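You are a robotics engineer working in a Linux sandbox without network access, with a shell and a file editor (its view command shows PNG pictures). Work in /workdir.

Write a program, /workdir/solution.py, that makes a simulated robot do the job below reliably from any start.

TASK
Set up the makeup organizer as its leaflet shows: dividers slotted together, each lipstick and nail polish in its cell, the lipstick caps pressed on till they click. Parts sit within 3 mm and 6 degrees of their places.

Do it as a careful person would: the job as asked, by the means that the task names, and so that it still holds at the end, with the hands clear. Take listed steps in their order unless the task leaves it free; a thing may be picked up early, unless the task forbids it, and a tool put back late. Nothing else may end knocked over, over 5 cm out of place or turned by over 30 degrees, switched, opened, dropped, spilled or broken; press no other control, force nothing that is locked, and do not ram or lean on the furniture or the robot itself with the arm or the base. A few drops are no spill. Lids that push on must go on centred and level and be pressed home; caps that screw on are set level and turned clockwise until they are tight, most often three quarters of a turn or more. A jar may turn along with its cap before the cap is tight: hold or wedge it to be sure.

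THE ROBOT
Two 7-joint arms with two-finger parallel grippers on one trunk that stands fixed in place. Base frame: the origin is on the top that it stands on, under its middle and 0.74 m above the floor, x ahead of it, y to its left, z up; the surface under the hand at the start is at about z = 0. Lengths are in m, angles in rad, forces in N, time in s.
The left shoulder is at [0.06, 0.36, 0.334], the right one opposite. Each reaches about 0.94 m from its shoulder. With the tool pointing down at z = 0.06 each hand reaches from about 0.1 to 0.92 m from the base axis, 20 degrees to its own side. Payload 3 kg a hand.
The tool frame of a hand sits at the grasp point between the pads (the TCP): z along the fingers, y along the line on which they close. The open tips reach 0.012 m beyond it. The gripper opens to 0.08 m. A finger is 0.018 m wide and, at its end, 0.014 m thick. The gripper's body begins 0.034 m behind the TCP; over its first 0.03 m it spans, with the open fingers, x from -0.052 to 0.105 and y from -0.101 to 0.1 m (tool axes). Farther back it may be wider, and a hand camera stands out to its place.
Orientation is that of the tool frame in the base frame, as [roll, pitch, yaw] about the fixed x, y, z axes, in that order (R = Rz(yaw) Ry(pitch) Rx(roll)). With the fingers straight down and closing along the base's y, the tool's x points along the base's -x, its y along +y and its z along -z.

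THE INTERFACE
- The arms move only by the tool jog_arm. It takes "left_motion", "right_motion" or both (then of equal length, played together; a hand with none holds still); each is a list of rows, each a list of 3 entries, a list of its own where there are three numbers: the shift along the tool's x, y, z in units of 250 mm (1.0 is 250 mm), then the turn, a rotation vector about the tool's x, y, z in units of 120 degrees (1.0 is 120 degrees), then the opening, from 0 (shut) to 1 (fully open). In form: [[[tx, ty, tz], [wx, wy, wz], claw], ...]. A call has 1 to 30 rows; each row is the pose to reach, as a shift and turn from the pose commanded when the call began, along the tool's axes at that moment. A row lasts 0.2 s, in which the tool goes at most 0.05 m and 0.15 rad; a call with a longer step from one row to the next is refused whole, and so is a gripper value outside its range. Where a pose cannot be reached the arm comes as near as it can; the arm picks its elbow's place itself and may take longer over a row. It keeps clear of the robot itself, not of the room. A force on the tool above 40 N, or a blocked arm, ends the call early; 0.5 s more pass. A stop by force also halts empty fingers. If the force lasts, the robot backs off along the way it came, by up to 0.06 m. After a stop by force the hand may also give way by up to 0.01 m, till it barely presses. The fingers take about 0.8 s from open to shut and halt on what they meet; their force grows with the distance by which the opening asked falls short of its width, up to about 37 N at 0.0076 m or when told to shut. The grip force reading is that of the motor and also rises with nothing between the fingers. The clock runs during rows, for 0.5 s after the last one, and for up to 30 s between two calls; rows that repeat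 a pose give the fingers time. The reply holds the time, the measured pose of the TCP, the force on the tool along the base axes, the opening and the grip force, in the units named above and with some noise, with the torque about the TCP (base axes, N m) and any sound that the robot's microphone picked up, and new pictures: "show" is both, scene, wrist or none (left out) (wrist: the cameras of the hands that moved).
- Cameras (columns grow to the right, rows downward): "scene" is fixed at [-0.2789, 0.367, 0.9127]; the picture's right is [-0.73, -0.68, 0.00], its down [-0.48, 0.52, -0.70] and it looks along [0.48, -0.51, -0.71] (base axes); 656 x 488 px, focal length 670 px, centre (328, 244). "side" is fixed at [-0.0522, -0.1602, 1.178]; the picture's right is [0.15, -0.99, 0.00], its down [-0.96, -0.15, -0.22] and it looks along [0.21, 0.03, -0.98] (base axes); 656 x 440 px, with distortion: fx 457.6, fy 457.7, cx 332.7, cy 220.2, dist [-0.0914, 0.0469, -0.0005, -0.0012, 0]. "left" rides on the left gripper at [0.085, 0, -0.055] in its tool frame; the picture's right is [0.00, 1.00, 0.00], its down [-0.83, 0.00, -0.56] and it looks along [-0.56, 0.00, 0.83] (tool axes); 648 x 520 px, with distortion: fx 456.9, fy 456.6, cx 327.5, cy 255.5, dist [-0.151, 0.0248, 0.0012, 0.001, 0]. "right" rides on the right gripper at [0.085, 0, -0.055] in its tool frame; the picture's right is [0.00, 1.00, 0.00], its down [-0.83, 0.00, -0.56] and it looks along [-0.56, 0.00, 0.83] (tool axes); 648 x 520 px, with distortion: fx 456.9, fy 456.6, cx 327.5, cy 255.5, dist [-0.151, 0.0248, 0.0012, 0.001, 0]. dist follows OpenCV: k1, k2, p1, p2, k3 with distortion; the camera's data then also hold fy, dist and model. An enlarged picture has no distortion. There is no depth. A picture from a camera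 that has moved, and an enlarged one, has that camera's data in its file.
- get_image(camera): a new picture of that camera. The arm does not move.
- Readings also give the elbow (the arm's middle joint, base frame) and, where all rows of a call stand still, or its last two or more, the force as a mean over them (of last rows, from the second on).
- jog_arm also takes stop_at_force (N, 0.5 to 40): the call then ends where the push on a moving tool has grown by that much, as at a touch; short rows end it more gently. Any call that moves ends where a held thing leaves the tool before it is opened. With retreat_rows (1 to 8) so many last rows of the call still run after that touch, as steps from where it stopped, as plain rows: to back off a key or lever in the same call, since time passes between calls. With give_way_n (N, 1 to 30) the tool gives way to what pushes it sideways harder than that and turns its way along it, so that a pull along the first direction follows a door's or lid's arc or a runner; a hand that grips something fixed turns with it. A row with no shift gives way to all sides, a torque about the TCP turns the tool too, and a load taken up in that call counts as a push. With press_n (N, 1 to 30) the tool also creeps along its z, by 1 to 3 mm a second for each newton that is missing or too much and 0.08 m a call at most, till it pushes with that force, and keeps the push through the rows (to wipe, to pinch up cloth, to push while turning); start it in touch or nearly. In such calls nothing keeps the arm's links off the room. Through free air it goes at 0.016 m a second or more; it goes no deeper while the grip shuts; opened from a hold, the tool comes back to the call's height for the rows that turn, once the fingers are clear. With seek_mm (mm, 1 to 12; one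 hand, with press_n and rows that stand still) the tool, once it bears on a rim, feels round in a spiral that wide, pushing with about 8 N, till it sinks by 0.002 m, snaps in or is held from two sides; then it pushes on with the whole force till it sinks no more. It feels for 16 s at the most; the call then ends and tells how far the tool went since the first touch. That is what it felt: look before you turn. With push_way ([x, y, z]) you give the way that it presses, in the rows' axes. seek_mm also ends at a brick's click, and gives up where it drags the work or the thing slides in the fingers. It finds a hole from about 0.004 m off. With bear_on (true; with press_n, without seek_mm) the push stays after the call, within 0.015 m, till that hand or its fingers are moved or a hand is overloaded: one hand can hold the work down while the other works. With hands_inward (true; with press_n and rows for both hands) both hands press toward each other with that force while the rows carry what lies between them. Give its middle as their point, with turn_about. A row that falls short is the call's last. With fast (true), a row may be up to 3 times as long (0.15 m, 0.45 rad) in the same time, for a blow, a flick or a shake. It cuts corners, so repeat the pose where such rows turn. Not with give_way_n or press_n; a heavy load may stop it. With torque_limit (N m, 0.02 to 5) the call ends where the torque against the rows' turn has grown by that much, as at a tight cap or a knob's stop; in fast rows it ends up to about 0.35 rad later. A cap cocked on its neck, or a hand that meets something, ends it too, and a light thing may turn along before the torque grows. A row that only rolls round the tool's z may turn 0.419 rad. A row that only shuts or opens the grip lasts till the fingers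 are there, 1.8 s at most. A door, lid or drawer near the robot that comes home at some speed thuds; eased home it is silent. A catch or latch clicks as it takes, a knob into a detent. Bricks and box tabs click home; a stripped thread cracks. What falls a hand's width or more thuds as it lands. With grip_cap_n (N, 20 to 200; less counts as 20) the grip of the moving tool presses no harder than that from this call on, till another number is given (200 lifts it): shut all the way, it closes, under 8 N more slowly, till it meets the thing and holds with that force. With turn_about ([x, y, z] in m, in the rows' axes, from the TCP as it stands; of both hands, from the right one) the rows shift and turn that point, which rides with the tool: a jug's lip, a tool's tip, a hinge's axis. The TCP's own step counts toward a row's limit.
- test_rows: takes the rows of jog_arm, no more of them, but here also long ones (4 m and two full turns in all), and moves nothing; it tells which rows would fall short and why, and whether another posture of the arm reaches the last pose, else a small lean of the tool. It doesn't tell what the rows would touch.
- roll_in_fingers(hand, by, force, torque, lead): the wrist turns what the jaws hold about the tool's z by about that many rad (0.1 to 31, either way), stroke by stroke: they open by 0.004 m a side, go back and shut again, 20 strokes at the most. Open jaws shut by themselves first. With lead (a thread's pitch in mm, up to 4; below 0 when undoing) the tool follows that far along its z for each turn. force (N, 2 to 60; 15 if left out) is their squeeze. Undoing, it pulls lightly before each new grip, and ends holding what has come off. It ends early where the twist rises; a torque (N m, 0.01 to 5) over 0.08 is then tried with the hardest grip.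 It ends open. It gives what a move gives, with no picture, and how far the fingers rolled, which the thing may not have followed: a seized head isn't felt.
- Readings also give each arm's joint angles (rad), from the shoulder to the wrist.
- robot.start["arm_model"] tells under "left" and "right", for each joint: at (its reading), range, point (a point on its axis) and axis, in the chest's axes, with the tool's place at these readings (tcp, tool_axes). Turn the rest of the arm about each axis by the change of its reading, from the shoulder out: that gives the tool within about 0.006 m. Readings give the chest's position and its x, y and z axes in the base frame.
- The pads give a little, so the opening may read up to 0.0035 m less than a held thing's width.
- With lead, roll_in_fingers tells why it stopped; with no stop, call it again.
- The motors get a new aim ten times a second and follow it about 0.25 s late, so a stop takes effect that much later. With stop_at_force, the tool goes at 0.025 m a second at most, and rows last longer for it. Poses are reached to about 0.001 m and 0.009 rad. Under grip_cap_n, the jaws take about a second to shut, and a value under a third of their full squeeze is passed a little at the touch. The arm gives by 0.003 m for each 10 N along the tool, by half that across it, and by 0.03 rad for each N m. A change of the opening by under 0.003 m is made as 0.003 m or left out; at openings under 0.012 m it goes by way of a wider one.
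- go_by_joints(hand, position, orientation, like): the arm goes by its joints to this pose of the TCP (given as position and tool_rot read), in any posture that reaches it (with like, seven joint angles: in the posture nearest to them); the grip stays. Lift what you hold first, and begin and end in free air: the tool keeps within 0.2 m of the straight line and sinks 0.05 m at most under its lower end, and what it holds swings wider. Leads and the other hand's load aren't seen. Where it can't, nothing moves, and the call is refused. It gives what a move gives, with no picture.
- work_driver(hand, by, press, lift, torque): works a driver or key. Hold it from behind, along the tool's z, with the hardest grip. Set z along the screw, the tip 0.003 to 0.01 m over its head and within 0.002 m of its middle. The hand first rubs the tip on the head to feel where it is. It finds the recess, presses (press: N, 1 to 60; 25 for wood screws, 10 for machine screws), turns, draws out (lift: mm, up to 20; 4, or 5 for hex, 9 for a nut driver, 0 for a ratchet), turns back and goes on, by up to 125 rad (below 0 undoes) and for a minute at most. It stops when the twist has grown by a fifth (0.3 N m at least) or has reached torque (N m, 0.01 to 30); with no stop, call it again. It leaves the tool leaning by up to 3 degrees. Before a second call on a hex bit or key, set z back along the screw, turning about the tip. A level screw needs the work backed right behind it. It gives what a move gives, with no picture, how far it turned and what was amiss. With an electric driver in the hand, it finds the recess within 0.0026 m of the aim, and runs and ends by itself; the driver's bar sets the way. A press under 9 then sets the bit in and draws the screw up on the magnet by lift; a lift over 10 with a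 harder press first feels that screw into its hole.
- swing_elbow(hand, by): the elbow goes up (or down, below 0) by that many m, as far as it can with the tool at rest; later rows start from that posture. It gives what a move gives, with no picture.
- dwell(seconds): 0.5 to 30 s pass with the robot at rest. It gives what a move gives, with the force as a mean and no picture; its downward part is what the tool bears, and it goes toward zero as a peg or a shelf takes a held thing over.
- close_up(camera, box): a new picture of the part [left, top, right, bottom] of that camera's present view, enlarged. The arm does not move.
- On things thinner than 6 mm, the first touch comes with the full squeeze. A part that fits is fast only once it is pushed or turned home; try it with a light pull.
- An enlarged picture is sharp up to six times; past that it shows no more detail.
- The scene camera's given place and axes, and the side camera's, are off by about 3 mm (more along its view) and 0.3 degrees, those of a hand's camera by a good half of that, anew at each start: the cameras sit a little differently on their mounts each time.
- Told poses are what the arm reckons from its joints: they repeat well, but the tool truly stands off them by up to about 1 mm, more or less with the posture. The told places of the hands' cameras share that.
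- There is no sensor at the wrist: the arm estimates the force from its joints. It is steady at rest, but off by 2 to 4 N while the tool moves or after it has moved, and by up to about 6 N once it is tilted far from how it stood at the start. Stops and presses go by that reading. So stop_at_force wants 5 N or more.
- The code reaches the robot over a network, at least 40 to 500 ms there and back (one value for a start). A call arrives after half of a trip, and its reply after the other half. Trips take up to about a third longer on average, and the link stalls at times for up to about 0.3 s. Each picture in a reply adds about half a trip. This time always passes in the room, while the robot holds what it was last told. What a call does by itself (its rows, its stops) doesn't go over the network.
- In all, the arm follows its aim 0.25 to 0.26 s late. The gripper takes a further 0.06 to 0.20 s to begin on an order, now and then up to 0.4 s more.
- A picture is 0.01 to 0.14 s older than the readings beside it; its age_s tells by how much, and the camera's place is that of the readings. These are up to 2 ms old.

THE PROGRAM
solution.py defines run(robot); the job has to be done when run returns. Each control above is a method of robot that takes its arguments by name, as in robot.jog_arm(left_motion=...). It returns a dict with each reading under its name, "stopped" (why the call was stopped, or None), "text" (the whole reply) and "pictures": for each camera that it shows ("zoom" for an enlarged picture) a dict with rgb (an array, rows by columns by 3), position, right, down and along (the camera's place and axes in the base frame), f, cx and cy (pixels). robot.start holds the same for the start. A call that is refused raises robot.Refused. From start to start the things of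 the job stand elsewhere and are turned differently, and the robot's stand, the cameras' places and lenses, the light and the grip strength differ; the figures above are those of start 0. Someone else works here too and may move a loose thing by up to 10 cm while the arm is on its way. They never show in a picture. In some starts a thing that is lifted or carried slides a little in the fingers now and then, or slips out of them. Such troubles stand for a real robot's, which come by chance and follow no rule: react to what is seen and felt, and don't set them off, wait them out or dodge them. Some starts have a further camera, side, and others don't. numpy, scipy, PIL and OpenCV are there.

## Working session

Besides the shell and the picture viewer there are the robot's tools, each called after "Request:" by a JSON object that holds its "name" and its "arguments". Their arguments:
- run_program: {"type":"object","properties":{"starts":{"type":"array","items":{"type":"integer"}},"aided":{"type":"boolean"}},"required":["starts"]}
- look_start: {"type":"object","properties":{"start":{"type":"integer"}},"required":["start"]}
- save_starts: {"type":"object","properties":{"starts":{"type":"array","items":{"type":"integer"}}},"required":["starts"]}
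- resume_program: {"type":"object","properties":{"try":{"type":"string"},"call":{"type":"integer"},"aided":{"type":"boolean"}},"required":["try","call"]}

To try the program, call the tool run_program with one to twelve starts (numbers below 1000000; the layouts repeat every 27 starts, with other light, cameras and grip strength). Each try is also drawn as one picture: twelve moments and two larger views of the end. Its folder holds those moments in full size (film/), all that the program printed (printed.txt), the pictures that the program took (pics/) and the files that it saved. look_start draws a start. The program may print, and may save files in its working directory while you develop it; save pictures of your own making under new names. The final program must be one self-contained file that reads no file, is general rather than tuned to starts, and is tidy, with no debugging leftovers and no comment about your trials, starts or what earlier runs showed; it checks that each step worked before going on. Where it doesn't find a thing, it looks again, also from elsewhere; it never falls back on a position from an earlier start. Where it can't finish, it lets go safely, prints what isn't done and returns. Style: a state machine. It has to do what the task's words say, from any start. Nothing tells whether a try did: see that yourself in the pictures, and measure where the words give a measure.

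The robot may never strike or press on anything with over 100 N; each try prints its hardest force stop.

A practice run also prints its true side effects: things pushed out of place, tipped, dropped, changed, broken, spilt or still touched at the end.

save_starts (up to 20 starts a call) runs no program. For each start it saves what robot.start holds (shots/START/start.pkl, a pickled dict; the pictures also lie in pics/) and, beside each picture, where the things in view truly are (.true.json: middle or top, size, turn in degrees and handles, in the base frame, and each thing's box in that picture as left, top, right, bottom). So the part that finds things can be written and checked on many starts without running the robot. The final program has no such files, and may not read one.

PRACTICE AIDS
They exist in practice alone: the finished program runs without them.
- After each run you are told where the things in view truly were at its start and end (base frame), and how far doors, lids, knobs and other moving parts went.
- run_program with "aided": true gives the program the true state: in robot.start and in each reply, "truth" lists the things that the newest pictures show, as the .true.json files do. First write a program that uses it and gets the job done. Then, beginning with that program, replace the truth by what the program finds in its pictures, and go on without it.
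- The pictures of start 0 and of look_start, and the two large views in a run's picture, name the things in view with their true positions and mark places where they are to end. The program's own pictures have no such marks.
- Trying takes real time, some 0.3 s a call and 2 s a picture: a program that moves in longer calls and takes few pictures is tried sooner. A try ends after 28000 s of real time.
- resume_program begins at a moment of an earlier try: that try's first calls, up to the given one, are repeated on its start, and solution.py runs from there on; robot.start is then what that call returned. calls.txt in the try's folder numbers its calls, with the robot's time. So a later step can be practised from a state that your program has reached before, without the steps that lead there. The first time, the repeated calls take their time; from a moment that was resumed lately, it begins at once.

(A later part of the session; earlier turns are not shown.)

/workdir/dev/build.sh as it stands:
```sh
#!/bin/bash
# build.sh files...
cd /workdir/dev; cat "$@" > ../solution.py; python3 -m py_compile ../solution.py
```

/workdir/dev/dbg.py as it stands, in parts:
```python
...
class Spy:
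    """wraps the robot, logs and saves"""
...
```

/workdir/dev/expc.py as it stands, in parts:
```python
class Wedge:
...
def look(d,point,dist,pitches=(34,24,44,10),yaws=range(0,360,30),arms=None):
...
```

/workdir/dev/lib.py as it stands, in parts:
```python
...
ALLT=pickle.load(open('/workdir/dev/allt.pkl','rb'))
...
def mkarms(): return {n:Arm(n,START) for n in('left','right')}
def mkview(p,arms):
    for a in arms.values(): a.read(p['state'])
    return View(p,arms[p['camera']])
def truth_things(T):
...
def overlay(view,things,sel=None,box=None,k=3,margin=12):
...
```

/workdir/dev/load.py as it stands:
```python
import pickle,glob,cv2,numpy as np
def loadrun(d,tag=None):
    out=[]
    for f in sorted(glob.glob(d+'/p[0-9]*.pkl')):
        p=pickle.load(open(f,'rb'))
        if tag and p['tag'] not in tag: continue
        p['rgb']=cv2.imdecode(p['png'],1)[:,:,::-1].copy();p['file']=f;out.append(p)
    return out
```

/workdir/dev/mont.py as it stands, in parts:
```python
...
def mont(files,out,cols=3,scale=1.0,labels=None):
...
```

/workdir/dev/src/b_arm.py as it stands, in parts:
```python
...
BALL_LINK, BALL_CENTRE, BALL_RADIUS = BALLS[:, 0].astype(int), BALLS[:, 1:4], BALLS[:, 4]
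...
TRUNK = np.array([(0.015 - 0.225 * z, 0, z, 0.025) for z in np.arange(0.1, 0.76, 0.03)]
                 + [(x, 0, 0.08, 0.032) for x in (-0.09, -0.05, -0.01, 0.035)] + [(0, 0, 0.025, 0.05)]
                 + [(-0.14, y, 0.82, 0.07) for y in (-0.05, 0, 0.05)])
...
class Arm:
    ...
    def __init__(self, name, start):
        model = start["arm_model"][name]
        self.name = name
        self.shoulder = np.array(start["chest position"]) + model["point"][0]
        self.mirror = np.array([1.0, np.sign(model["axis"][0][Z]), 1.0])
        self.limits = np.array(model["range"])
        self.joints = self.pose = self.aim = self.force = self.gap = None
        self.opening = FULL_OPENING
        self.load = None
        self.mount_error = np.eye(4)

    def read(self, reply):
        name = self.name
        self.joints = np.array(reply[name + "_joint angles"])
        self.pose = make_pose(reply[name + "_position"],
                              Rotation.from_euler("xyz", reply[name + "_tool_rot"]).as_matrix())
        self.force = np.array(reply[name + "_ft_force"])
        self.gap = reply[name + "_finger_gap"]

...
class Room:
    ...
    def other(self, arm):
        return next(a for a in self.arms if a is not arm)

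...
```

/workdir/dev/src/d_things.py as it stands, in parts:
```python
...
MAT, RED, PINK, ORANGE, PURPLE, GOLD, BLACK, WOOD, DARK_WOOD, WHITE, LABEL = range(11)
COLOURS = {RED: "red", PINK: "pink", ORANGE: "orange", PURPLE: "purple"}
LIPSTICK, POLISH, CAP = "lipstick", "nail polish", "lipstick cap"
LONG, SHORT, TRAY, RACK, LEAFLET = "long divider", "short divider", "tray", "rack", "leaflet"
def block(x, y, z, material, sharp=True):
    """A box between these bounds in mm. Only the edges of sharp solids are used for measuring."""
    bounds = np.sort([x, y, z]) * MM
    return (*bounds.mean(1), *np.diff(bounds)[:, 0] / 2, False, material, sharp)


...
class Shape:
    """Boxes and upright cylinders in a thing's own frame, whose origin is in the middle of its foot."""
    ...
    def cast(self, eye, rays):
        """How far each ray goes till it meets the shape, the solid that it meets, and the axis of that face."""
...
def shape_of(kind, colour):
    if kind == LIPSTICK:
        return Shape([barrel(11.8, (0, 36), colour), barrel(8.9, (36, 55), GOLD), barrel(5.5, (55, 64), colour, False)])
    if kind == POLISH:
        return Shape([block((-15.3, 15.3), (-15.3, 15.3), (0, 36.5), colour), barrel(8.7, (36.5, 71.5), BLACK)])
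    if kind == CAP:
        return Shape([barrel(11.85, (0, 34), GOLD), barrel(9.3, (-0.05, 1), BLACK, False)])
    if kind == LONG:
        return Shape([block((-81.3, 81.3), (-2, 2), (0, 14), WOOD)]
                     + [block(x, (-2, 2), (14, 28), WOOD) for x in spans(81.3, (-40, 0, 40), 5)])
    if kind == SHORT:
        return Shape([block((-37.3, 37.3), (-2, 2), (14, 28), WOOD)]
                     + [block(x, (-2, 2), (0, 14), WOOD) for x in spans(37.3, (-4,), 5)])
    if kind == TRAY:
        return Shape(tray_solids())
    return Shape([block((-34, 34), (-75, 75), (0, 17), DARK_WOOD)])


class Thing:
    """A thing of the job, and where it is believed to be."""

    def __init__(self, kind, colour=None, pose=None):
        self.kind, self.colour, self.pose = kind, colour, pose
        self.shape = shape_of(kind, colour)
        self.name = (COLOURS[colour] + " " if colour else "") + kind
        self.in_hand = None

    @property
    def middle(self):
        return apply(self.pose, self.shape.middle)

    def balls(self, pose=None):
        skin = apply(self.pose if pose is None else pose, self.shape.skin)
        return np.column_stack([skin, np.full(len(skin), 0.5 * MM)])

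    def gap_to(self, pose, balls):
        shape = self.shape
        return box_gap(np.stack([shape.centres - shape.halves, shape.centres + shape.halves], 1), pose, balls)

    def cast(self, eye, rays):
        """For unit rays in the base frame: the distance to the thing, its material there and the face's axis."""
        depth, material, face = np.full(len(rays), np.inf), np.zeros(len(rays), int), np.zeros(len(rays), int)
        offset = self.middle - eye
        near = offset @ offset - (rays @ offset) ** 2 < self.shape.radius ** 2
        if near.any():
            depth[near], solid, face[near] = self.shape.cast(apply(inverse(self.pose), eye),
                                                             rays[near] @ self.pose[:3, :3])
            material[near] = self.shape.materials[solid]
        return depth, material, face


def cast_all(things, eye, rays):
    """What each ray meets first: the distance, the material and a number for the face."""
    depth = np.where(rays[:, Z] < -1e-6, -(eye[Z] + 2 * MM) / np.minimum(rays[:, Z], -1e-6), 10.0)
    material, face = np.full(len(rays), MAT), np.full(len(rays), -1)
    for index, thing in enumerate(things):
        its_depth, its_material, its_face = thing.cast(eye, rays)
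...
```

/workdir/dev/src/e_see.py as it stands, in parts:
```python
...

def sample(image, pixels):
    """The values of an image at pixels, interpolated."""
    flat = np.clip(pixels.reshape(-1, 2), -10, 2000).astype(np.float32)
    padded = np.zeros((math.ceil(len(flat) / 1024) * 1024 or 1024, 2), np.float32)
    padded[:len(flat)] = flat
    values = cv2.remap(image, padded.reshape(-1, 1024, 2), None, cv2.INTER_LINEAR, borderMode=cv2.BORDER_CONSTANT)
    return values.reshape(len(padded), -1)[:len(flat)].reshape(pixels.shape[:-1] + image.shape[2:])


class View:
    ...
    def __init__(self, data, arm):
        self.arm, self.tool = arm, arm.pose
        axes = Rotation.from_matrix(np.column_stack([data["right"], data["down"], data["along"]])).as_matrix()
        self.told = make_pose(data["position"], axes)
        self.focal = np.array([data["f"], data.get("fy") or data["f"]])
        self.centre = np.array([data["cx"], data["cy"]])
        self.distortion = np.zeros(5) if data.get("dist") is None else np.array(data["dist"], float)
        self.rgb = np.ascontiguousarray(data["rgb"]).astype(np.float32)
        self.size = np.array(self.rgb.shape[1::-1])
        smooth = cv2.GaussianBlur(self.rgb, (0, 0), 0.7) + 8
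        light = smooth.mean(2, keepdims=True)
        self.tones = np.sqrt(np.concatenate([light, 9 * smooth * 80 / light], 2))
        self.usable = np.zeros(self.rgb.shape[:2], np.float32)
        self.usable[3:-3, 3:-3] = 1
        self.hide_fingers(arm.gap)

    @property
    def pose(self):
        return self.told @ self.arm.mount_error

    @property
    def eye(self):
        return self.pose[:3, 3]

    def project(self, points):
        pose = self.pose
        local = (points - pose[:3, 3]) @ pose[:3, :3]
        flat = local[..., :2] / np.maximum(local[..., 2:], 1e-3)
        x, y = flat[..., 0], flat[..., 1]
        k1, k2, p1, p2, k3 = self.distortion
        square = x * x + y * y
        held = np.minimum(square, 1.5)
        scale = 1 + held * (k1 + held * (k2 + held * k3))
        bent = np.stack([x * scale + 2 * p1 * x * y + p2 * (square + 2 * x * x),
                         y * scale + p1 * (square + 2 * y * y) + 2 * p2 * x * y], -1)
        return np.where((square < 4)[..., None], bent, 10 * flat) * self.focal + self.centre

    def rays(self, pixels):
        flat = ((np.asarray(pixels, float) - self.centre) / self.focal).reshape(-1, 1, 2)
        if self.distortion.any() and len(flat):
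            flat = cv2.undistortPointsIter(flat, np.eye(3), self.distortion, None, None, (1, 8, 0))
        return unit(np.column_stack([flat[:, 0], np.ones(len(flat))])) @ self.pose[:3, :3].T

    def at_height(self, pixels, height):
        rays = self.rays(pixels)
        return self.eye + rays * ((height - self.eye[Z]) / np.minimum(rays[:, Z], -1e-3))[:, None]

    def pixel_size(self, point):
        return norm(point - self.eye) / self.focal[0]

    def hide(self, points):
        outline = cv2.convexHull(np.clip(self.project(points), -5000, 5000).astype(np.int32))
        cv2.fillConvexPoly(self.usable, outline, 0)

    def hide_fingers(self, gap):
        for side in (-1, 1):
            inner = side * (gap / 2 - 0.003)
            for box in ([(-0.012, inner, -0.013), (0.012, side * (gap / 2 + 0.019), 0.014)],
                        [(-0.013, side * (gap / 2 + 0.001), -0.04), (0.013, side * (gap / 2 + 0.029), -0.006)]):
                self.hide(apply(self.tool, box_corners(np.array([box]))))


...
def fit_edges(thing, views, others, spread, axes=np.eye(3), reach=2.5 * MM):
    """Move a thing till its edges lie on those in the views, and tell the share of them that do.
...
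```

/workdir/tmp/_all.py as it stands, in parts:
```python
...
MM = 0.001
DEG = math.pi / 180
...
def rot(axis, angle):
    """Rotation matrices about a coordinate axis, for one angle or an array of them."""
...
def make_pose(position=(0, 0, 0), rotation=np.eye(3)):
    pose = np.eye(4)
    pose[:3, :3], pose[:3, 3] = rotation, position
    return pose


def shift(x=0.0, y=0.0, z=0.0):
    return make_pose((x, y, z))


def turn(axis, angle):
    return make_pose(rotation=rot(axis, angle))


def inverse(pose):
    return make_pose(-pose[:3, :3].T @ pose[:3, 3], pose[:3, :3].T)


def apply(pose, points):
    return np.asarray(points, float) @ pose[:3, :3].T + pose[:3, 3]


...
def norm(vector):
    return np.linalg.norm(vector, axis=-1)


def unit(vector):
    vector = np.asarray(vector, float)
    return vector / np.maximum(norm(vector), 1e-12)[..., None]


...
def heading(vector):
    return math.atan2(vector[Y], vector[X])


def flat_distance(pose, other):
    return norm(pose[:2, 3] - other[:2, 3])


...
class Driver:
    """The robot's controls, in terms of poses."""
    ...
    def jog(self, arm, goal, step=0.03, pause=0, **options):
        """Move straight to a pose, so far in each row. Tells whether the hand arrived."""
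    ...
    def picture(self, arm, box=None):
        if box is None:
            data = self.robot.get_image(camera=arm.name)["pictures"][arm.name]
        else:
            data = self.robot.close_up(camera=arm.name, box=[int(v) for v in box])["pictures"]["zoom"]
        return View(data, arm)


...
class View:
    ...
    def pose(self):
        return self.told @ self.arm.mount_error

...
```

View /workdir/tmp/m.png

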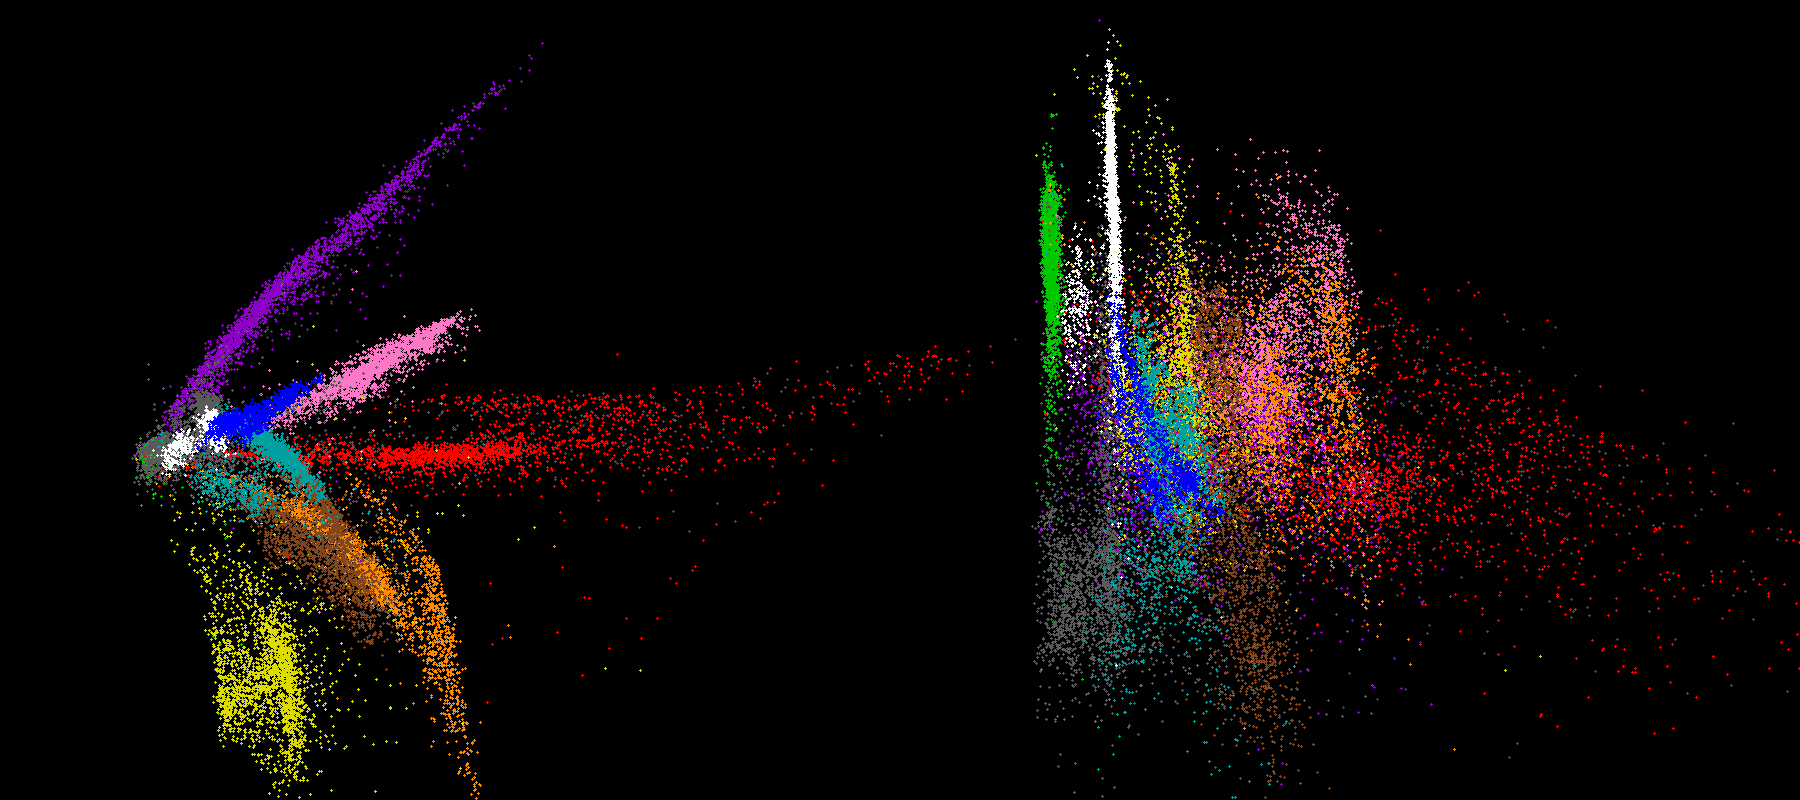

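```bash
cd /workdir/dev; cat > exp3.py <<'E'
def run(robot):
    robot=Spy(robot);d=Driver(robot);d.room.leaflet=Wedge()
    for a in d.arms: d.jog(a,shift(z=max(0,0.35-a.pose[2,3]))@a.pose)
    L,R=d.arms
    robot.tag='survey'
    for p in ((0.4,0.22),(0.15,-0.04),(0.45,-0.1)): look(d,(*p,0),0.46,arms=[L])
    for p in ((0.3,-0.3),(0.2,-0.56),(0.55,-0.55)): look(d,(*p,0),0.46,arms=[R])
E
sed -i 's/WORK_LOW, WORK_HIGH = .*/WORK_LOW, WORK_HIGH = np.array([-0.45, -0.85]), np.array([0.69, 0.9])/' src/b_arm.py
./build.sh src/*.py dbg.py expc.py exp3.py
```

```text
(no output)
```

Request:
{"name": "run_program", "arguments": {"starts": [2,6,12,20,24,25]}}

```text
start 2: the program ran to its end; ended at 31 s after 23 calls; force stops 0; side effects: none; picture: runs/008_start2/film.png
truly, at the start (base frame, m): makeup organizer middle [0.299, -0.044, 0.017], turned 81.0 degrees; long divider middle [0.416, 0.136, 0.022], turned -118.0 degrees; short divider middle [0.38, 0.155, 0.022], turned -118.0 degrees; short divider middle [0.345, 0.173, 0.022], turned -118.0 degrees; short divider middle [0.309, 0.192, 0.022], turned -118.0 degrees; red lipstick middle [0.377, -0.434, 0.033], turned -173.0 degrees; red nail polish middle [0.287, -0.362, 0.036], turned 64.0 degrees; pink lipstick middle [0.152, -0.227, 0.033], turned -91.0 degrees; pink nail polish middle [0.461, -0.145, 0.036], turned -63.0 degrees; orange lipstick middle [0.382, -0.584, 0.033], turned 165.0 degrees; orange nail polish middle [0.627, -0.397, 0.036], turned -27.0 degrees; purple lipstick middle [0.141, -0.465, 0.033], turned -19.0 degrees; purple nail polish middle [0.237, -0.191, 0.036], turned -138.0 degrees; lipstick cap middle [0.266, -0.424, 0.012], turned -74.0 degrees;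 lipstick cap middle [0.273, -0.571, 0.012], turned 143.0 degrees; lipstick cap middle [0.421, -0.283, 0.012], turned -141.0 degrees
truly, at the end (base frame, m): makeup organizer middle [0.299, -0.044, 0.017], turned 81.0 degrees; long divider middle [0.416, 0.136, 0.022], turned -118.0 degrees; short divider middle [0.38, 0.155, 0.022], turned -118.0 degrees; short divider middle [0.345, 0.173, 0.022], turned -118.0 degrees; short divider middle [0.309, 0.192, 0.022], turned -118.0 degrees; red lipstick middle [0.377, -0.434, 0.033], turned -173.0 degrees; red nail polish middle [0.287, -0.362, 0.036], turned 64.0 degrees; pink lipstick middle [0.152, -0.227, 0.033], turned -91.0 degrees; pink nail polish middle [0.461, -0.145, 0.036], turned -63.0 degrees; orange lipstick middle [0.382, -0.584, 0.033], turned 165.0 degrees; orange nail polish middle [0.627, -0.397, 0.036], turned -27.0 degrees; purple lipstick middle [0.141, -0.465, 0.033], turned -19.0 degrees; purple nail polish middle [0.237, -0.191, 0.036], turned -138.0 degrees; lipstick cap middle [0.266, -0.424, 0.012], turned -74.0 degrees; lipstick cap middle [0.273, -0.571, 0.012], turned 143.0 degrees; lipstick cap middle [0.421, -0.283, 0.012], turned -141.0 degrees

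start 6: the program ran to its end; ended at 30 s after 22 calls; force stops 0; side effects: none; picture: runs/008_start6/film.png
truly, at the start (base frame, m): makeup organizer middle [0.364, -0.065, 0.017], turned -83.0 degrees; long divider middle [0.456, 0.097, 0.022], turned -91.0 degrees; short divider middle [0.416, 0.098, 0.022], turned -91.0 degrees; short divider middle [0.376, 0.098, 0.022], turned -91.0 degrees; short divider middle [0.336, 0.099, 0.022], turned -91.0 degrees; red lipstick middle [0.148, -0.481, 0.033], turned 47.0 degrees; red nail polish middle [0.327, -0.273, 0.036], turned -64.0 degrees; pink lipstick middle [0.261, 0.043, 0.033], turned 77.0 degrees; pink nail polish middle [0.41, -0.442, 0.036], turned -79.0 degrees; orange lipstick middle [0.394, -0.514, 0.033], turned -35.0 degrees; orange nail polish middle [0.2, -0.121, 0.036], turned 27.0 degrees; purple lipstick middle [0.33, -0.195, 0.033], turned -40.0 degrees; purple nail polish middle [0.271, -0.503, 0.036], turned -78.0 degrees; lipstick cap middle [0.203, -0.465, 0.012], turned -68.0 degrees; lipstick cap middle [0.403, -0.375, 0.012], turned 150.0 degrees; lipstick cap middle [0.252, -0.298, 0.012], turned 147.0 degrees
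truly, at the end (base frame, m): makeup organizer middle [0.364, -0.065, 0.017], turned -83.0 degrees; long divider middle [0.456, 0.097, 0.022], turned -91.0 degrees; short divider middle [0.416, 0.098, 0.022], turned -91.0 degrees; short divider middle [0.376, 0.098, 0.022], turned -91.0 degrees; short divider middle [0.336, 0.099, 0.022], turned -91.0 degrees; red lipstick middle [0.148, -0.481, 0.033], turned 47.0 degrees; red nail polish middle [0.327, -0.273, 0.036], turned -64.0 degrees; pink lipstick middle [0.261, 0.043, 0.033], turned 77.0 degrees; pink nail polish middle [0.41, -0.442, 0.036], turned -79.0 degrees; orange lipstick middle [0.394, -0.514, 0.033], turned -35.0 degrees; orange nail polish middle [0.2, -0.121, 0.036], turned 27.0 degrees; purple lipstick middle [0.33, -0.195, 0.033], turned -40.0 degrees; purple nail polish middle [0.271, -0.503, 0.036], turned -78.0 degrees; lipstick cap middle [0.203, -0.465, 0.012], turned -68.0 degrees; lipstick cap middle [0.403, -0.375, 0.012], turned 150.0 degrees; lipstick cap middle [0.252, -0.298, 0.012], turned 147.0 degrees

start 12: the program ran to its end; ended at 32 s after 22 calls; force stops 0; side effects: none; picture: runs/008_start12/film.png
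truly, at the start (base frame, m): makeup organizer middle [0.232, 0.086, 0.017], turned 24.0 degrees; long divider middle [0.462, 0.259, 0.022], turned -94.0 degrees; short divider middle [0.422, 0.261, 0.022], turned -94.0 degrees; short divider middle [0.382, 0.264, 0.022], turned -94.0 degrees; short divider middle [0.343, 0.267, 0.022], turned -94.0 degrees; red lipstick middle [0.307, -0.069, 0.033], turned 93.0 degrees; red nail polish middle [0.226, -0.328, 0.036], turned 14.0 degrees; pink lipstick middle [0.068, -0.083, 0.033], turned -134.0 degrees; pink nail polish middle [0.213, -0.468, 0.036], turned -86.0 degrees; orange lipstick middle [0.428, -0.474, 0.033], turned -13.0 degrees; orange nail polish middle [0.416, -0.255, 0.036], turned 143.0 degrees; purple lipstick middle [0.364, -0.326, 0.033], turned -144.0 degrees; purple nail polish middle [0.373, -0.401, 0.036], turned 48.0 degrees; lipstick cap middle [0.398, 0.005, 0.012], turned -101.0 degrees; lipstick cap middle [0.342, -0.132, 0.012], turned -166.0 degrees; lipstick cap middle [0.22, -0.042, 0.012], turned 54.0 degrees
truly, at the end (base frame, m): makeup organizer middle [0.232, 0.086, 0.017], turned 24.0 degrees; long divider middle [0.462, 0.259, 0.022], turned -94.0 degrees; short divider middle [0.422, 0.261, 0.022], turned -94.0 degrees; short divider middle [0.382, 0.264, 0.022], turned -94.0 degrees; short divider middle [0.343, 0.267, 0.022], turned -94.0 degrees; red lipstick middle [0.307, -0.069, 0.033], turned 93.0 degrees; red nail polish middle [0.226, -0.328, 0.036], turned 14.0 degrees; pink lipstick middle [0.068, -0.083, 0.033], turned -134.0 degrees; pink nail polish middle [0.213, -0.468, 0.036], turned -86.0 degrees; orange lipstick middle [0.428, -0.474, 0.033],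 turned -13.0 degrees; orange nail polish middle [0.416, -0.255, 0.036], turned 143.0 degrees; purple lipstick middle [0.364, -0.326, 0.033], turned -144.0 degrees; purple nail polish middle [0.373, -0.401, 0.036], turned 48.0 degrees; lipstick cap middle [0.398, 0.005, 0.012], turned -101.0 degrees; lipstick cap middle [0.342, -0.132, 0.012], turned -166.0 degrees; lipstick cap middle [0.22, -0.042, 0.012], turned 54.0 degrees

start 20: the program ran to its end; ended at 33 s after 22 calls; force stops 0; side effects: none; picture: runs/008_start20/film.png
truly, at the start (base frame, m): makeup organizer middle [0.356, -0.2, 0.017], turned -96.0 degrees; long divider middle [0.397, 0.164, 0.022], turned -95.0 degrees; short divider middle [0.357, 0.168, 0.022], turned -95.0 degrees; short divider middle [0.317, 0.171, 0.022], turned -95.0 degrees; short divider middle [0.277, 0.174, 0.022], turned -95.0 degrees; red lipstick middle [0.618, -0.42, 0.033], turned -118.0 degrees; red nail polish middle [0.501, -0.415, 0.036], turned -21.0 degrees; pink lipstick middle [0.385, -0.075, 0.033], turned -9.0 degrees; pink nail polish middle [0.273, -0.334, 0.036], turned 18.0 degrees; orange lipstick middle [0.121, -0.146, 0.033], turned 169.0 degrees; orange nail polish middle [0.26, -0.03, 0.036], turned 150.0 degrees; purple lipstick middle [0.375, -0.376, 0.033], turned 128.0 degrees; purple nail polish middle [0.38, -0.444, 0.036], turned 74.0 degrees; lipstick cap middle [0.237, -0.193, 0.012], turned -164.0 degrees; lipstick cap middle [0.168, -0.111, 0.012], turned -109.0 degrees; lipstick cap middle [0.261, -0.416, 0.012], turned -22.0 degrees
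truly, at the end (base frame, m): makeup organizer middle [0.356, -0.2, 0.017], turned -96.0 degrees; long divider middle [0.397, 0.164, 0.022], turned -95.0 degrees; short divider middle [0.357, 0.168, 0.022], turned -95.0 degrees; short divider middle [0.317, 0.171, 0.022], turned -95.0 degrees; short divider middle [0.277, 0.174, 0.022], turned -95.0 degrees; red lipstick middle [0.618, -0.42, 0.033], turned -118.0 degrees; red nail polish middle [0.501, -0.415, 0.036], turned -21.0 degrees; pink lipstick middle [0.385, -0.075, 0.033], turned -9.0 degrees; pink nail polish middle [0.273, -0.334, 0.036], turned 18.0 degrees; orange lipstick middle [0.121, -0.146, 0.033], turned 169.0 degrees; orange nail polish middle [0.26, -0.03, 0.036], turned 150.0 degrees; purple lipstick middle [0.375, -0.376, 0.033], turned 128.0 degrees; purple nail polish middle [0.38, -0.444, 0.036], turned 74.0 degrees; lipstick cap middle [0.237, -0.193, 0.012], turned -164.0 degrees; lipstick cap middle [0.168, -0.111, 0.012], turned -109.0 degrees; lipstick cap middle [0.261, -0.416, 0.012], turned -22.0 degrees

start 24: the program ran to its end; ended at 28 s after 22 calls; force stops 0; side effects: none; picture: runs/008_start24/film.png
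truly, at the start (base frame, m): makeup organizer middle [0.388, -0.139, 0.017], turned 5.0 degrees; long divider middle [0.408, 0.118, 0.022], turned -102.0 degrees; short divider middle [0.369, 0.126, 0.022], turned -102.0 degrees; short divider middle [0.329, 0.134, 0.022], turned -102.0 degrees; short divider middle [0.29, 0.142, 0.022], turned -102.0 degrees; red lipstick middle [0.162, -0.459, 0.033], turned 161.0 degrees; red nail polish middle [0.242, -0.048, 0.036], turned 35.0 degrees; pink lipstick middle [0.317, -0.489, 0.033], turned -145.0 degrees; pink nail polish middle [0.102, -0.153, 0.036], turned -40.0 degrees; orange lipstick middle [0.496, -0.333, 0.033], turned -85.0 degrees; orange nail polish middle [0.346, -0.012, 0.036], turned 40.0 degrees; purple lipstick middle [0.245, -0.176, 0.033], turned -58.0 degrees; purple nail polish middle [0.346, -0.324, 0.036], turned 166.0 degrees; lipstick cap middle [0.237, -0.4, 0.012], turned 161.0 degrees; lipstick cap middle [0.394, -0.459, 0.012], turned -178.0 degrees; lipstick cap middle [0.296, -0.405, 0.012], turned 132.0 degrees
truly, at the end (base frame, m): makeup organizer middle [0.388, -0.139, 0.017], turned 5.0 degrees; long divider middle [0.408, 0.118, 0.022], turned -102.0 degrees; short divider middle [0.369, 0.126, 0.022], turned -102.0 degrees; short divider middle [0.329, 0.134, 0.022], turned -102.0 degrees; short divider middle [0.29, 0.142, 0.022], turned -102.0 degrees; red lipstick middle [0.162, -0.459, 0.033], turned 161.0 degrees; red nail polish middle [0.242, -0.048, 0.036], turned 35.0 degrees; pink lipstick middle [0.317, -0.489, 0.033], turned -145.0 degrees; pink nail polish middle [0.102, -0.153, 0.036], turned -40.0 degrees; orange lipstick middle [0.496, -0.333, 0.033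], turned -85.0 degrees; orange nail polish middle [0.346, -0.012, 0.036], turned 40.0 degrees; purple lipstick middle [0.245, -0.176, 0.033], turned -58.0 degrees; purple nail polish middle [0.346, -0.324, 0.036], turned 166.0 degrees; lipstick cap middle [0.237, -0.4, 0.012], turned 161.0 degrees; lipstick cap middle [0.394, -0.459, 0.012], turned -178.0 degrees; lipstick cap middle [0.296, -0.405, 0.012], turned 132.0 degrees

start 25: the program ran to its end; ended at 32 s after 22 calls; force stops 0; side effects: none; picture: runs/008_start25/film.png
truly, at the start (base frame, m): makeup organizer middle [0.155, -0.125, 0.017], turned 116.0 degrees; long divider middle [0.492, 0.249, 0.022], turned -85.0 degrees; short divider middle [0.452, 0.246, 0.022], turned -85.0 degrees; short divider middle [0.412, 0.243, 0.022], turned -85.0 degrees; short divider middle [0.372, 0.239, 0.022], turned -85.0 degrees; red lipstick middle [0.465, -0.146, 0.033], turned 121.0 degrees; red nail polish middle [0.373, -0.043, 0.036], turned 6.0 degrees; pink lipstick middle [0.311, -0.052, 0.033], turned -36.0 degrees; pink nail polish middle [0.386, -0.112, 0.036], turned -118.0 degrees; orange lipstick middle [0.452, -0.227, 0.033], turned 58.0 degrees; orange nail polish middle [0.303, -0.19, 0.036], turned 106.0 degrees; purple lipstick middle [0.453, -0.042, 0.033], turned 86.0 degrees; purple nail polish middle [0.367, -0.404, 0.036], turned 30.0 degrees; lipstick cap middle [0.191, 0.057, 0.012], turned -36.0 degrees; lipstick cap middle [0.531, -0.371, 0.012], turned 123.0 degrees; lipstick cap middle [0.173, -0.302, 0.012], turned -31.0 degrees
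truly, at the end (base frame, m): makeup organizer middle [0.155, -0.125, 0.017], turned 116.0 degrees; long divider middle [0.492, 0.249, 0.022], turned -85.0 degrees; short divider middle [0.452, 0.246, 0.022], turned -85.0 degrees; short divider middle [0.412, 0.243, 0.022], turned -85.0 degrees; short divider middle [0.372, 0.239, 0.022], turned -85.0 degrees; red lipstick middle [0.465, -0.146, 0.033], turned 121.0 degrees; red nail polish middle [0.373, -0.043, 0.036], turned 6.0 degrees; pink lipstick middle [0.311, -0.052, 0.033], turned -36.0 degrees; pink nail polish middle [0.386, -0.112, 0.036], turned -118.0 degrees; orange lipstick middle [0.452, -0.227, 0.033], turned 58.0 degrees; orange nail polish middle [0.303, -0.19, 0.036], turned 106.0 degrees; purple lipstick middle [0.453, -0.042, 0.033], turned 86.0 degrees; purple nail polish middle [0.367, -0.404, 0.036], turned 30.0 degrees; lipstick cap middle [0.191, 0.057, 0.012], turned -36.0 degrees; lipstick cap middle [0.531, -0.371, 0.012], turned 123.0 degrees; lipstick cap middle [0.173, -0.302, 0.012], turned -31.0 degrees
```

```bash
cd /workdir/dev; python3 - <<'E'
s=open('src/e_see.py').read()
s=s.replace('''def sample(image''','''# The hue in degrees, the saturation and the brightness of each material, all against the green mat.
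PALETTE = {
    RED: ((-10, 10), (0.3, 9), (-9, 9)),
    PINK: ((14, 35), (0.3, 1.2), (-1.3, 9)),
    ORANGE: ((-55, -15), (0.36, 9), (-1.5, 9)),
    PURPLE: ((41, 76), (0.2, 9), (-9, 9)),
    GOLD: ((-84, -55), (0.3, 9), (-9, 9)),
    BLACK: ((-200, 200), (-9, 0.55), (-9, -0.85)),
    WOOD: ((-50, -14), (0.26, 0.95), (-9, 0.3)),
    DARK_WOOD: ((-35, 20), (0.15, 0.5), (-9, -0.25)),
    WHITE: ((-15, 50), (0.055, 0.25), (-0.75, 9)),
    LABEL: ((8, 36), (0.15, 0.55), (-9, -0.4))}


def between(values, bounds, softness):
    return np.clip(np.minimum(values - bounds[0], bounds[1] - values) / softness + 0.5, 0, 1)


def sample(image''')
s=s.replace('''        self.hide_fingers(arm.gap)
''','''        self.hide_fingers(arm.gap)
        self.shares = self.sort_colours(np.log(smooth))

    def sort_colours(self, logs):
        """For each material, from 0 to 1, whether a pixel has its colour."""
        tints = np.dstack([logs[..., 0] - logs[..., 1], logs[..., 2] - logs[..., 1], logs.mean(2)])
        few, mat = tints[::4, ::4].reshape(-1, 3), self.arm.mat_tint
        for tolerance in (0.1, 0.06, 0.04) if mat is None else (0.04,):
            green = few[norm(few[:, :2] - ((-0.11, -0.2) if mat is None else mat[:2])) < tolerance]
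            if len(green) > 400:
                mat = np.median(green, 0)
        if self.arm.mat_tint is None:
            self.arm.mat_tint = mat
        red, blue, light = cv2.split(tints - np.float32((-0.11, -0.2, 4.6) if mat is None else mat))
        hue, saturation = np.degrees(np.arctan2(blue, red)), np.hypot(red, blue)
        shares = {material: between(hue, hues, 5) * between(saturation, strengths, 0.04) * between(light, lights, 0.2)
                  for material, (hues, strengths, lights) in PALETTE.items()}
        shares[MAT] = between(saturation, (-9, 0.05), 0.03) * between(light, (-1.1, 9), 0.3)
        return shares

    def mat_outline(self):
        """The corners of the convex hull of the mat in the picture."""
        green = cv2.erode((self.shares[MAT] * self.usable > 0.8).astype(np.uint8), np.ones((5, 5)))
        _, labels, stats, _ = cv2.connectedComponentsWithStats(green)
        wide = (stats[:, cv2.CC_STAT_AREA] > 1500)[labels] & (green > 0)
        return cv2.convexHull(cv2.findNonZero(wide.astype(np.uint8)))[:, 0] if wide.any() else np.zeros((0, 2), int)

    def shows(self, points):
        return sample(self.usable, self.project(np.atleast_2d(points))) > 0.99
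''')
s=s.replace('''    def hide_fingers(self''','''    def hide_balls(self, balls):
        pose = self.pose
        rim = rot(Z, np.arange(10) * math.pi / 5)[..., X] @ pose[:3, :3].T
        for ball in balls[(balls[:, :3] - pose[:3, 3]) @ pose[:3, Z] > balls[:, 3] + 0.03]:
            self.hide(ball[:3] + rim * ball[3] * 1.1)

    def hide_fingers(self''')
s+='''

class Likeness:
    """How well a view's colours agree with a thing, where it is now or a little way off."""

    def __init__(self, thing, view, others):
        self.view, self.main = view, thing.shape.materials[0]
        eye, middle = view.eye, thing.middle
        sideways = unit(np.cross(middle - eye, (0.8, 0.6, 0)))
        steps = np.linspace(-1.2, 1.2, 55) * thing.shape.radius
        grid = middle + steps[:, None, None] * sideways + steps[:, None] * unit(np.cross(middle - eye, sideways))
        rays = unit(grid - eye).reshape(-1, 3)
        depth, materials, _ = thing.cast(eye, rays)
        inside = np.isfinite(depth)
        around = cv2.erode(np.minimum(depth, 9).reshape(55, 55), np.ones((5, 5))).ravel()
        keep = around < 9
        rays, inside, materials, depth = rays[keep], inside[keep], materials[keep], np.minimum(depth, 9)[keep]
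        depth = np.where(inside, depth, around[keep])
        other_depth, other_materials, _ = cast_all(others, eye, rays)
        keep = np.where(inside, depth < other_depth + 1 * MM, other_materials == MAT)
        self.whole = max(1, inside.sum())
        self.points = (eye + rays * depth[:, None])[keep]
        self.materials = np.where(inside, materials, -1)[keep]

    def scores(self, shifts=np.zeros((1, 3))):
        """For each shift, the evidence for the thing and the most that there could be."""
        view = self.view
        pixels = view.project(self.points + shifts[:, None])
        gains = -0.3 - 0.7 * sample(view.shares[MAT], pixels)
        for material in np.unique(self.materials):
            these = self.materials == material
            if material < 0:
                gains[:, these] = -sample(view.shares[self.main], pixels[:, these])
            else:
                gains[:, these] += 1.3 * sample(view.shares[material], pixels[:, these])
        usable = sample(view.usable, pixels)
        return (gains * usable).sum(1), usable @ (self.materials >= 0)


def judge(thing, views, others):
    """How well the views agree with a thing, from -1 to 1, and how many whole sights of it they add up to."""
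    likenesses = [Likeness(thing, view, others) for view in views]
    scores = np.array([np.ravel(likeness.scores()) for likeness in likenesses]).reshape(-1, 2)
    return (scores[:, 0].sum() / max(1, scores[:, 1].sum()),
            sum(most / likeness.whole for (_, most), likeness in zip(scores, likenesses)))


def match_colours(thing, views, others, poses, reach, count=4):
    """Put a thing at the best of these poses, each tried with shifts along the table, and tell its evidence."""
    steps = np.linspace(-reach, reach, 2 * count + 1)
    shifts = np.array([(x, y, 0) for x in steps for y in steps])
    best = (-np.inf, thing.pose)
    for thing.pose in poses:
        scores = sum(Likeness(thing, view, others).scores(shifts)[0] for view in views) - norm(shifts)
        if scores.max() > best[0]:
            best = (scores.max(), shift(*shifts[scores.argmax()]) @ thing.pose)
    thing.pose = best[1]
    return best[0]
'''
open('src/e_see.py','w').write(s)
s=open('src/b_arm.py').read()
s=s.replace("        self.mount_error = np.eye(4)\n","        self.mount_error = np.eye(4)\n        self.mat_tint = None\n")
open('src/b_arm.py','w').write(s)
s=open('src/d_things.py').read()
s=s.replace('''    return Shape([block((-34, 34)''','''    if kind == LEAFLET:
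        return Shape([block((0, 3), (-211, 211), (0, 297), WHITE)])
    return Shape([block((-34, 34)''')
s=s.replace('''    def balls(self, pose=None):''','''    @property
    def upright(self):
        return self.pose[Z, Z] > 0.95

    def spun(self, angles):
        """The thing's pose, turned about the vertical through its middle."""
        middle = shift(*self.middle)
        return [middle @ turn(Z, angle) @ inverse(middle) @ self.pose for angle in angles]

    def resting_poses(self):
        """The ways in which the thing can rest on the table with its middle over the origin."""
        standing, lying, flat, circle = np.eye(4), turn(Y, 90 * DEG), turn(X, 90 * DEG), range(0, 360, 15)
        ways = {LIPSTICK: [(standing, [0]), (lying, circle)], POLISH: [(standing, circle[:6]), (lying, circle)],
                CAP: [(lying, circle), (standing, [0]), (turn(Y, math.pi), [0])],
                LONG: [(standing, circle[:12]), (flat, circle)], SHORT: [(standing, circle), (flat, circle)],
                TRAY: [(standing, circle)], RACK: [(standing, circle[:12])]}[self.kind]
        return [self.set_down(turn(Z, yaw * DEG) @ tilt) for tilt, yaws in ways for yaw in yaws]

    def set_down(self, orientation):
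        rotation = orientation[:3, :3]
        middle = rotation @ self.shape.middle
        return make_pose((-middle[X], -middle[Y], -(self.shape.skin @ rotation[Z]).min()), rotation)

    def distance(self, points):
        """How far points are from the thing's bounding box."""
        local = apply(inverse(self.pose), points)
        return norm(np.maximum(np.maximum(self.shape.bounds[0] - local, local - self.shape.bounds[1]), 0))

    def balls(self, pose=None):''')
open('src/d_things.py','w').write(s)
E
cat > src/f_find.py <<'E'


# ---------------------------------------------------------------- finding the things

ON_TABLE = (4 * MM, 4 * MM, 0.5 * MM, 0.15 * DEG, 0.15 * DEG, 4 * DEG)
GOOD_LIKENESS, POOR_LIKENESS = 0.42, 0.15
RACK_SLOTS = [shift(y=y * MM, z=8 * MM) for y in (60, 20, -20, -60)]


class Table:
    """Everything on the table. A thing whose pose is None has yet to be found."""

    def __init__(self):
        self.leaflet, self.tray, self.rack, self.long = Thing(LEAFLET), Thing(TRAY), Thing(RACK), Thing(LONG)
        self.shorts = [Thing(SHORT) for _ in range(3)]
        self.lipsticks = [Thing(LIPSTICK, colour) for colour in COLOURS]
        self.polishes = [Thing(POLISH, colour) for colour in COLOURS]
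        self.caps = [Thing(CAP) for _ in COLOURS]
        self.things = [self.leaflet, self.tray, self.rack, self.long, *self.shorts, *self.polishes,
                       *self.lipsticks, *self.caps]

    def known(self, *but):
        return [thing for thing in self.things if thing.pose is not None and thing not in but]

    def missing(self):
        return [thing for thing in self.things if thing.pose is None]

    def find_missing(self, views):
        for thing in self.missing():
            if thing is self.leaflet:
                self.find_leaflet(views)
            elif not (thing.kind in (LONG, SHORT) and self.find_in_rack(thing, views)):
                self.find_loose(thing, views)

    def find_leaflet(self, views):
        leaflet = self.leaflet
        leaflet.pose = shift(0.5, 0, 0) @ turn(Y, 30 * DEG)
        for reach, count, turns in ((0.3, 12, (-8, 0, 8)), (0.03, 5, range(-8, 9, 2)), (0.006, 3, (-1, 0, 1))):
            match_colours(leaflet, views, [], leaflet.spun(np.radians(turns)), reach, count)
        fit_edges(leaflet, views, [], ON_TABLE, reach=8 * MM)
        likeness, sights = judge(leaflet, views, [])
        if likeness < POOR_LIKENESS or sights < 0.3:
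            leaflet.pose = None

    def find_in_rack(self, divider, views):
        if self.rack.pose is None:
            return False
        others = self.known()
        slots = [self.rack.pose @ slot for slot in RACK_SLOTS]
        free = [slot for slot in slots if all(flat_distance(slot, other.pose) > 10 * MM for other in others)]
        if free:
            match_colours(divider, views, others, free, 2 * MM, 1)
            fit_edges(divider, views, others, (2 * MM, 2 * MM, 0.5 * MM, 0.2 * DEG, 0.2 * DEG, 1 * DEG))
            likeness, sights = judge(divider, views, others)
            if likeness > GOOD_LIKENESS and sights > 0.3:
                return True
        divider.pose = None
        return False

    def patches(self, thing, view):
        """Places on the mat that have a thing's colour and no known thing to account for it, the widest first."""
        material, stride = thing.shape.materials[0], 3
        coloured = (view.shares[material] * view.usable)[::stride, ::stride] > 0.5
        mat, outline = np.zeros(coloured.shape, np.uint8), view.mat_outline()
        if len(outline) < 3:
            return []
        cv2.fillConvexPoly(mat, outline // stride, 1)
        rows, columns = np.nonzero(coloured & (cv2.dilate(mat, np.ones((7, 7))) > 0))
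        pixels = np.column_stack([columns, rows]) * stride
        alike = [other for other in self.known() if other is self.leaflet or other.kind in (RACK, LONG, SHORT)
                 or material in other.shape.materials]
        for offset in ((0, 0), (4, 4), (-4, -4), (4, -4), (-4, 4)):
            pixels = pixels[cast_all(alike, view.eye, view.rays(pixels + offset))[1] == MAT]
        mask = np.zeros_like(mat)
        mask[pixels[:, 1] // stride, pixels[:, 0] // stride] = 1
        _, _, stats, centres = cv2.connectedComponentsWithStats(cv2.morphologyEx(mask, cv2.MORPH_CLOSE, np.ones((3, 3))))
        places = view.at_height(centres[1:] * stride, min(thing.shape.middle[Z], 0.025))
        areas = stats[1:, cv2.CC_STAT_AREA] * (stride * view.pixel_size(places)) ** 2
        return [(area, view, place) for area, place in zip(areas, places) if area > 0.04 * thing.shape.radius ** 2]

    def find_loose(self, thing, views):
        others = self.known()
        radius = thing.shape.radius
        patches = sorted((patch for view in views for patch in self.patches(thing, view)), key=lambda p: -p[0])
        best = (GOOD_LIKENESS, None)
        for _, view, place in patches[:6]:
            showing = [other for other in views if other is view or other.shows(place)[0]]
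            poses = [shift(*place[:2]) @ pose for pose in thing.resting_poses()]
            match_colours(thing, showing[:0] + [view] + [v for v in showing if v is not view][:1], others, poses,
                          0.55 * radius, 6)
            likeness, sights = self.settle(thing, showing, 0.12 * radius)
            if likeness > best[0] and sights > 0.55:
                best = (likeness, thing.pose)
                if likeness > 0.6:
                    break
        thing.pose = best[1]

    def settle(self, thing, views, reach):
        """Measure a thing that rests near its believed pose, and judge the result."""
        others = self.known(thing)
        spins = [0] if thing.kind in (LIPSTICK, CAP) and abs(thing.pose[Z, Z]) > 0.95 else [0, -4, 4, -8, 8]
        match_colours(thing, views, others, thing.spun(np.radians(spins)), reach)
        fit_edges(thing, views, others, ON_TABLE, reach=max(2.5 * MM, 0.05 * thing.shape.radius))
        return judge(thing, views, others)
E
cat > t11.py <<'E'
from lib import *
import sys
ims=[]
for run,st in [('006',1),('006',8),('006',17),('006',6)]+[('008',s) for s in (2,6,12,20,24,25)]:
    arms=mkarms(); vs=[]
    for p in loadrun('../runs/%s_start%d'%(run,st),['survey']):
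        v=mkview(p,arms); v.hide_balls(np.concatenate([TRUNK]+[a.balls()[BALL_LINK<=(1 if a is v.arm else 7)] for a in arms.values()])); vs.append(v)
    T=Table(); t=time.time(); T.find_missing(vs); t=time.time()-t; tr=truth_things(ALLT[st]); out=[]
    for th in T.things:
        if th.pose is None: out.append(th.name+' MISSING'); continue
        l,s=judge(th,vs,T.known(th)); c=[u for u in tr if u.name==th.name]
        e=min([norm(u.middle-th.middle) for u in c]+[9])*1e3
        out.append('%s %.2f/%.1f'%(th.kind[:1]+th.kind[-1],l,s)+('' if e<4 or not c else ' e%.0f'%e))
    print(st,'%.1fs'%t,', '.join(out),T.leaflet.pose[:2,3] if T.leaflet.pose is not None else '',heading(T.leaflet.pose[:,0])/DEG)
    if str(st) in sys.argv: ims+=[overlay(v,T.known(),box=(0,0,648,520),k=1) for v in vs]
if ims: mont(ims,'../tmp/m.png',3,1)
E
python3 t11.py 12
```

```text
1 30.4s lt 0.75/0.6, ty 0.92/3.9, rk 0.74/1.8, lr 0.60/1.8, sr 0.53/1.8, sr 0.53/1.0 e959, sr 0.62/1.0 e1033, nh 0.63/3.1, nh 0.60/3.7, nh 0.51/1.2, nh 0.56/2.6, red lipstick MISSING, pink lipstick MISSING, lk 0.52/3.8, lk 0.49/3.5, lp 0.80/4.0, lp 0.77/2.4, lp 0.70/3.0, lp 0.77/2.0 e171 [0.525 0.06 ] -3.0958241435160274
8 32.7s lt 0.79/0.8, ty 0.92/3.2, rk 0.72/1.4, lr 0.55/1.2, sr 0.62/1.7, sr 0.61/1.8, sr 0.55/1.0 e931, nh 0.64/2.4, nh 0.57/3.7, nh 0.66/2.9, nh 0.73/2.9, red lipstick MISSING, pink lipstick MISSING, lk 0.59/3.9, purple lipstick MISSING, lp 0.63/4.0, lp 0.74/3.8, lp 0.73/3.6 e76, lp 0.82/3.0 e4 [ 0.524 -0.042] -0.5493083142778947
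17 51.8s lt 0.76/1.0, ty 0.93/3.7, rk 0.48/2.0, lr 0.46/1.0 e869, sr 0.64/1.7, short divider MISSING, short divider MISSING, nh 0.69/3.6, nh 0.65/2.6, nh 0.64/3.0, nh 0.60/3.3, red lipstick MISSING, pink lipstick MISSING, orange lipstick MISSING, purple lipstick MISSING, lp 0.70/4.0 e68, lp 0.81/3.0, lp 0.65/4.0, lp 0.81/3.0 [ 0.473 -0.069] 4.406129331387016
6 45.5s lt 0.75/1.2, ty 0.92/2.7, rk 0.78/2.2, lr 0.71/2.1, sr 0.61/2.5, sr 0.46/2.6, sr 0.51/2.4, nh 0.64/3.3, nh 0.49/2.2, nh 0.50/3.8, nh 0.59/3.0, red lipstick MISSING, pink lipstick MISSING, lk 0.51/2.3, purple lipstick MISSING, lp 0.63/3.1 e5, lp 0.63/4.0, lp 0.74/2.8 e53, lp 0.74/3.3 [ 0.508 -0.208] 0.7386964259524263
2 48.2s lt 0.75/0.7, ty 0.94/3.3, rk 0.55/2.1, long divider MISSING, sr 0.54/1.0 e934, sr 0.65/0.9 e1044, short divider MISSING, nh 0.53/3.0, nh 0.74/2.0, nh 0.77/1.0, nh 0.69/3.4, red lipstick MISSING, lk 0.54/3.3, lk 0.58/3.0, purple lipstick MISSING, lp 0.73/3.0, lp 0.82/3.0 e4, lp 0.77/3.0 e100, lp 0.71/2.6 [ 0.517 -0.114] -4.141939231402304
6 54.3s lt 0.80/0.8, ty 0.93/3.0, rk 0.78/1.9, lr 0.56/2.0, sr 0.47/1.9, sr 0.56/1.0 e837, sr 0.57/1.0 e940, nh 0.66/3.1, nh 0.48/2.0 e5, orange nail polish MISSING, nh 0.54/3.0, red lipstick MISSING, lk 0.44/3.7, lk 0.50/2.7, purple lipstick MISSING, lp 0.66/2.8, lp 0.66/3.1 e53, lp 0.58/4.2, lp 0.63/3.1 e5 [ 0.506 -0.213] -0.2603874544904493
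12 50.6s lt 0.75/0.7, ty 0.90/2.4, rk 0.74/1.0, lr 0.61/1.0, sr 0.63/1.0 e690, sr 0.55/1.0 e1022, sr 0.64/1.0 e1130, nh 0.45/3.9 e4, nh 0.46/2.6, nh 0.68/2.0, nh 0.59/3.0 e5, red lipstick MISSING, lk 0.45/2.4 e5, orange lipstick MISSING, purple lipstick MISSING, lp 0.62/4.0, lp 0.72/4.0, lp 0.68/3.6 e126, lp 0.84/1.5 [ 0.521 -0.115] -4.556568795095384
20 47.7s lt 0.77/0.9, ty 0.93/3.1, rk 0.54/1.7, long divider MISSING, sr 0.51/1.7, sr 0.48/1.7, sr 0.51/1.7, nh 0.49/1.5, nh 0.58/3.3, nh 0.51/3.4, nh 0.57/2.2, red lipstick MISSING, lk 0.43/2.7, lk 0.58/3.1, purple lipstick MISSING, lp 0.74/3.1, lp 0.65/3.1, lp 0.77/2.7 e127, lp 0.75/3.7 [ 0.477 -0.045] 0.6634341125931924Traceback (most recent call last):
  File "/workdir/dev/t11.py", line 14, in <module>
    print(st,'%.1fs'%t,', '.join(out),T.leaflet.pose[:2,3] if T.leaflet.pose is not None else '',heading(T.leaflet.pose[:,0])/DEG)
                                                                                                         ~~~~~~~~~~~~~~^^^^^
TypeError: 'NoneType' object is not subscriptable
```

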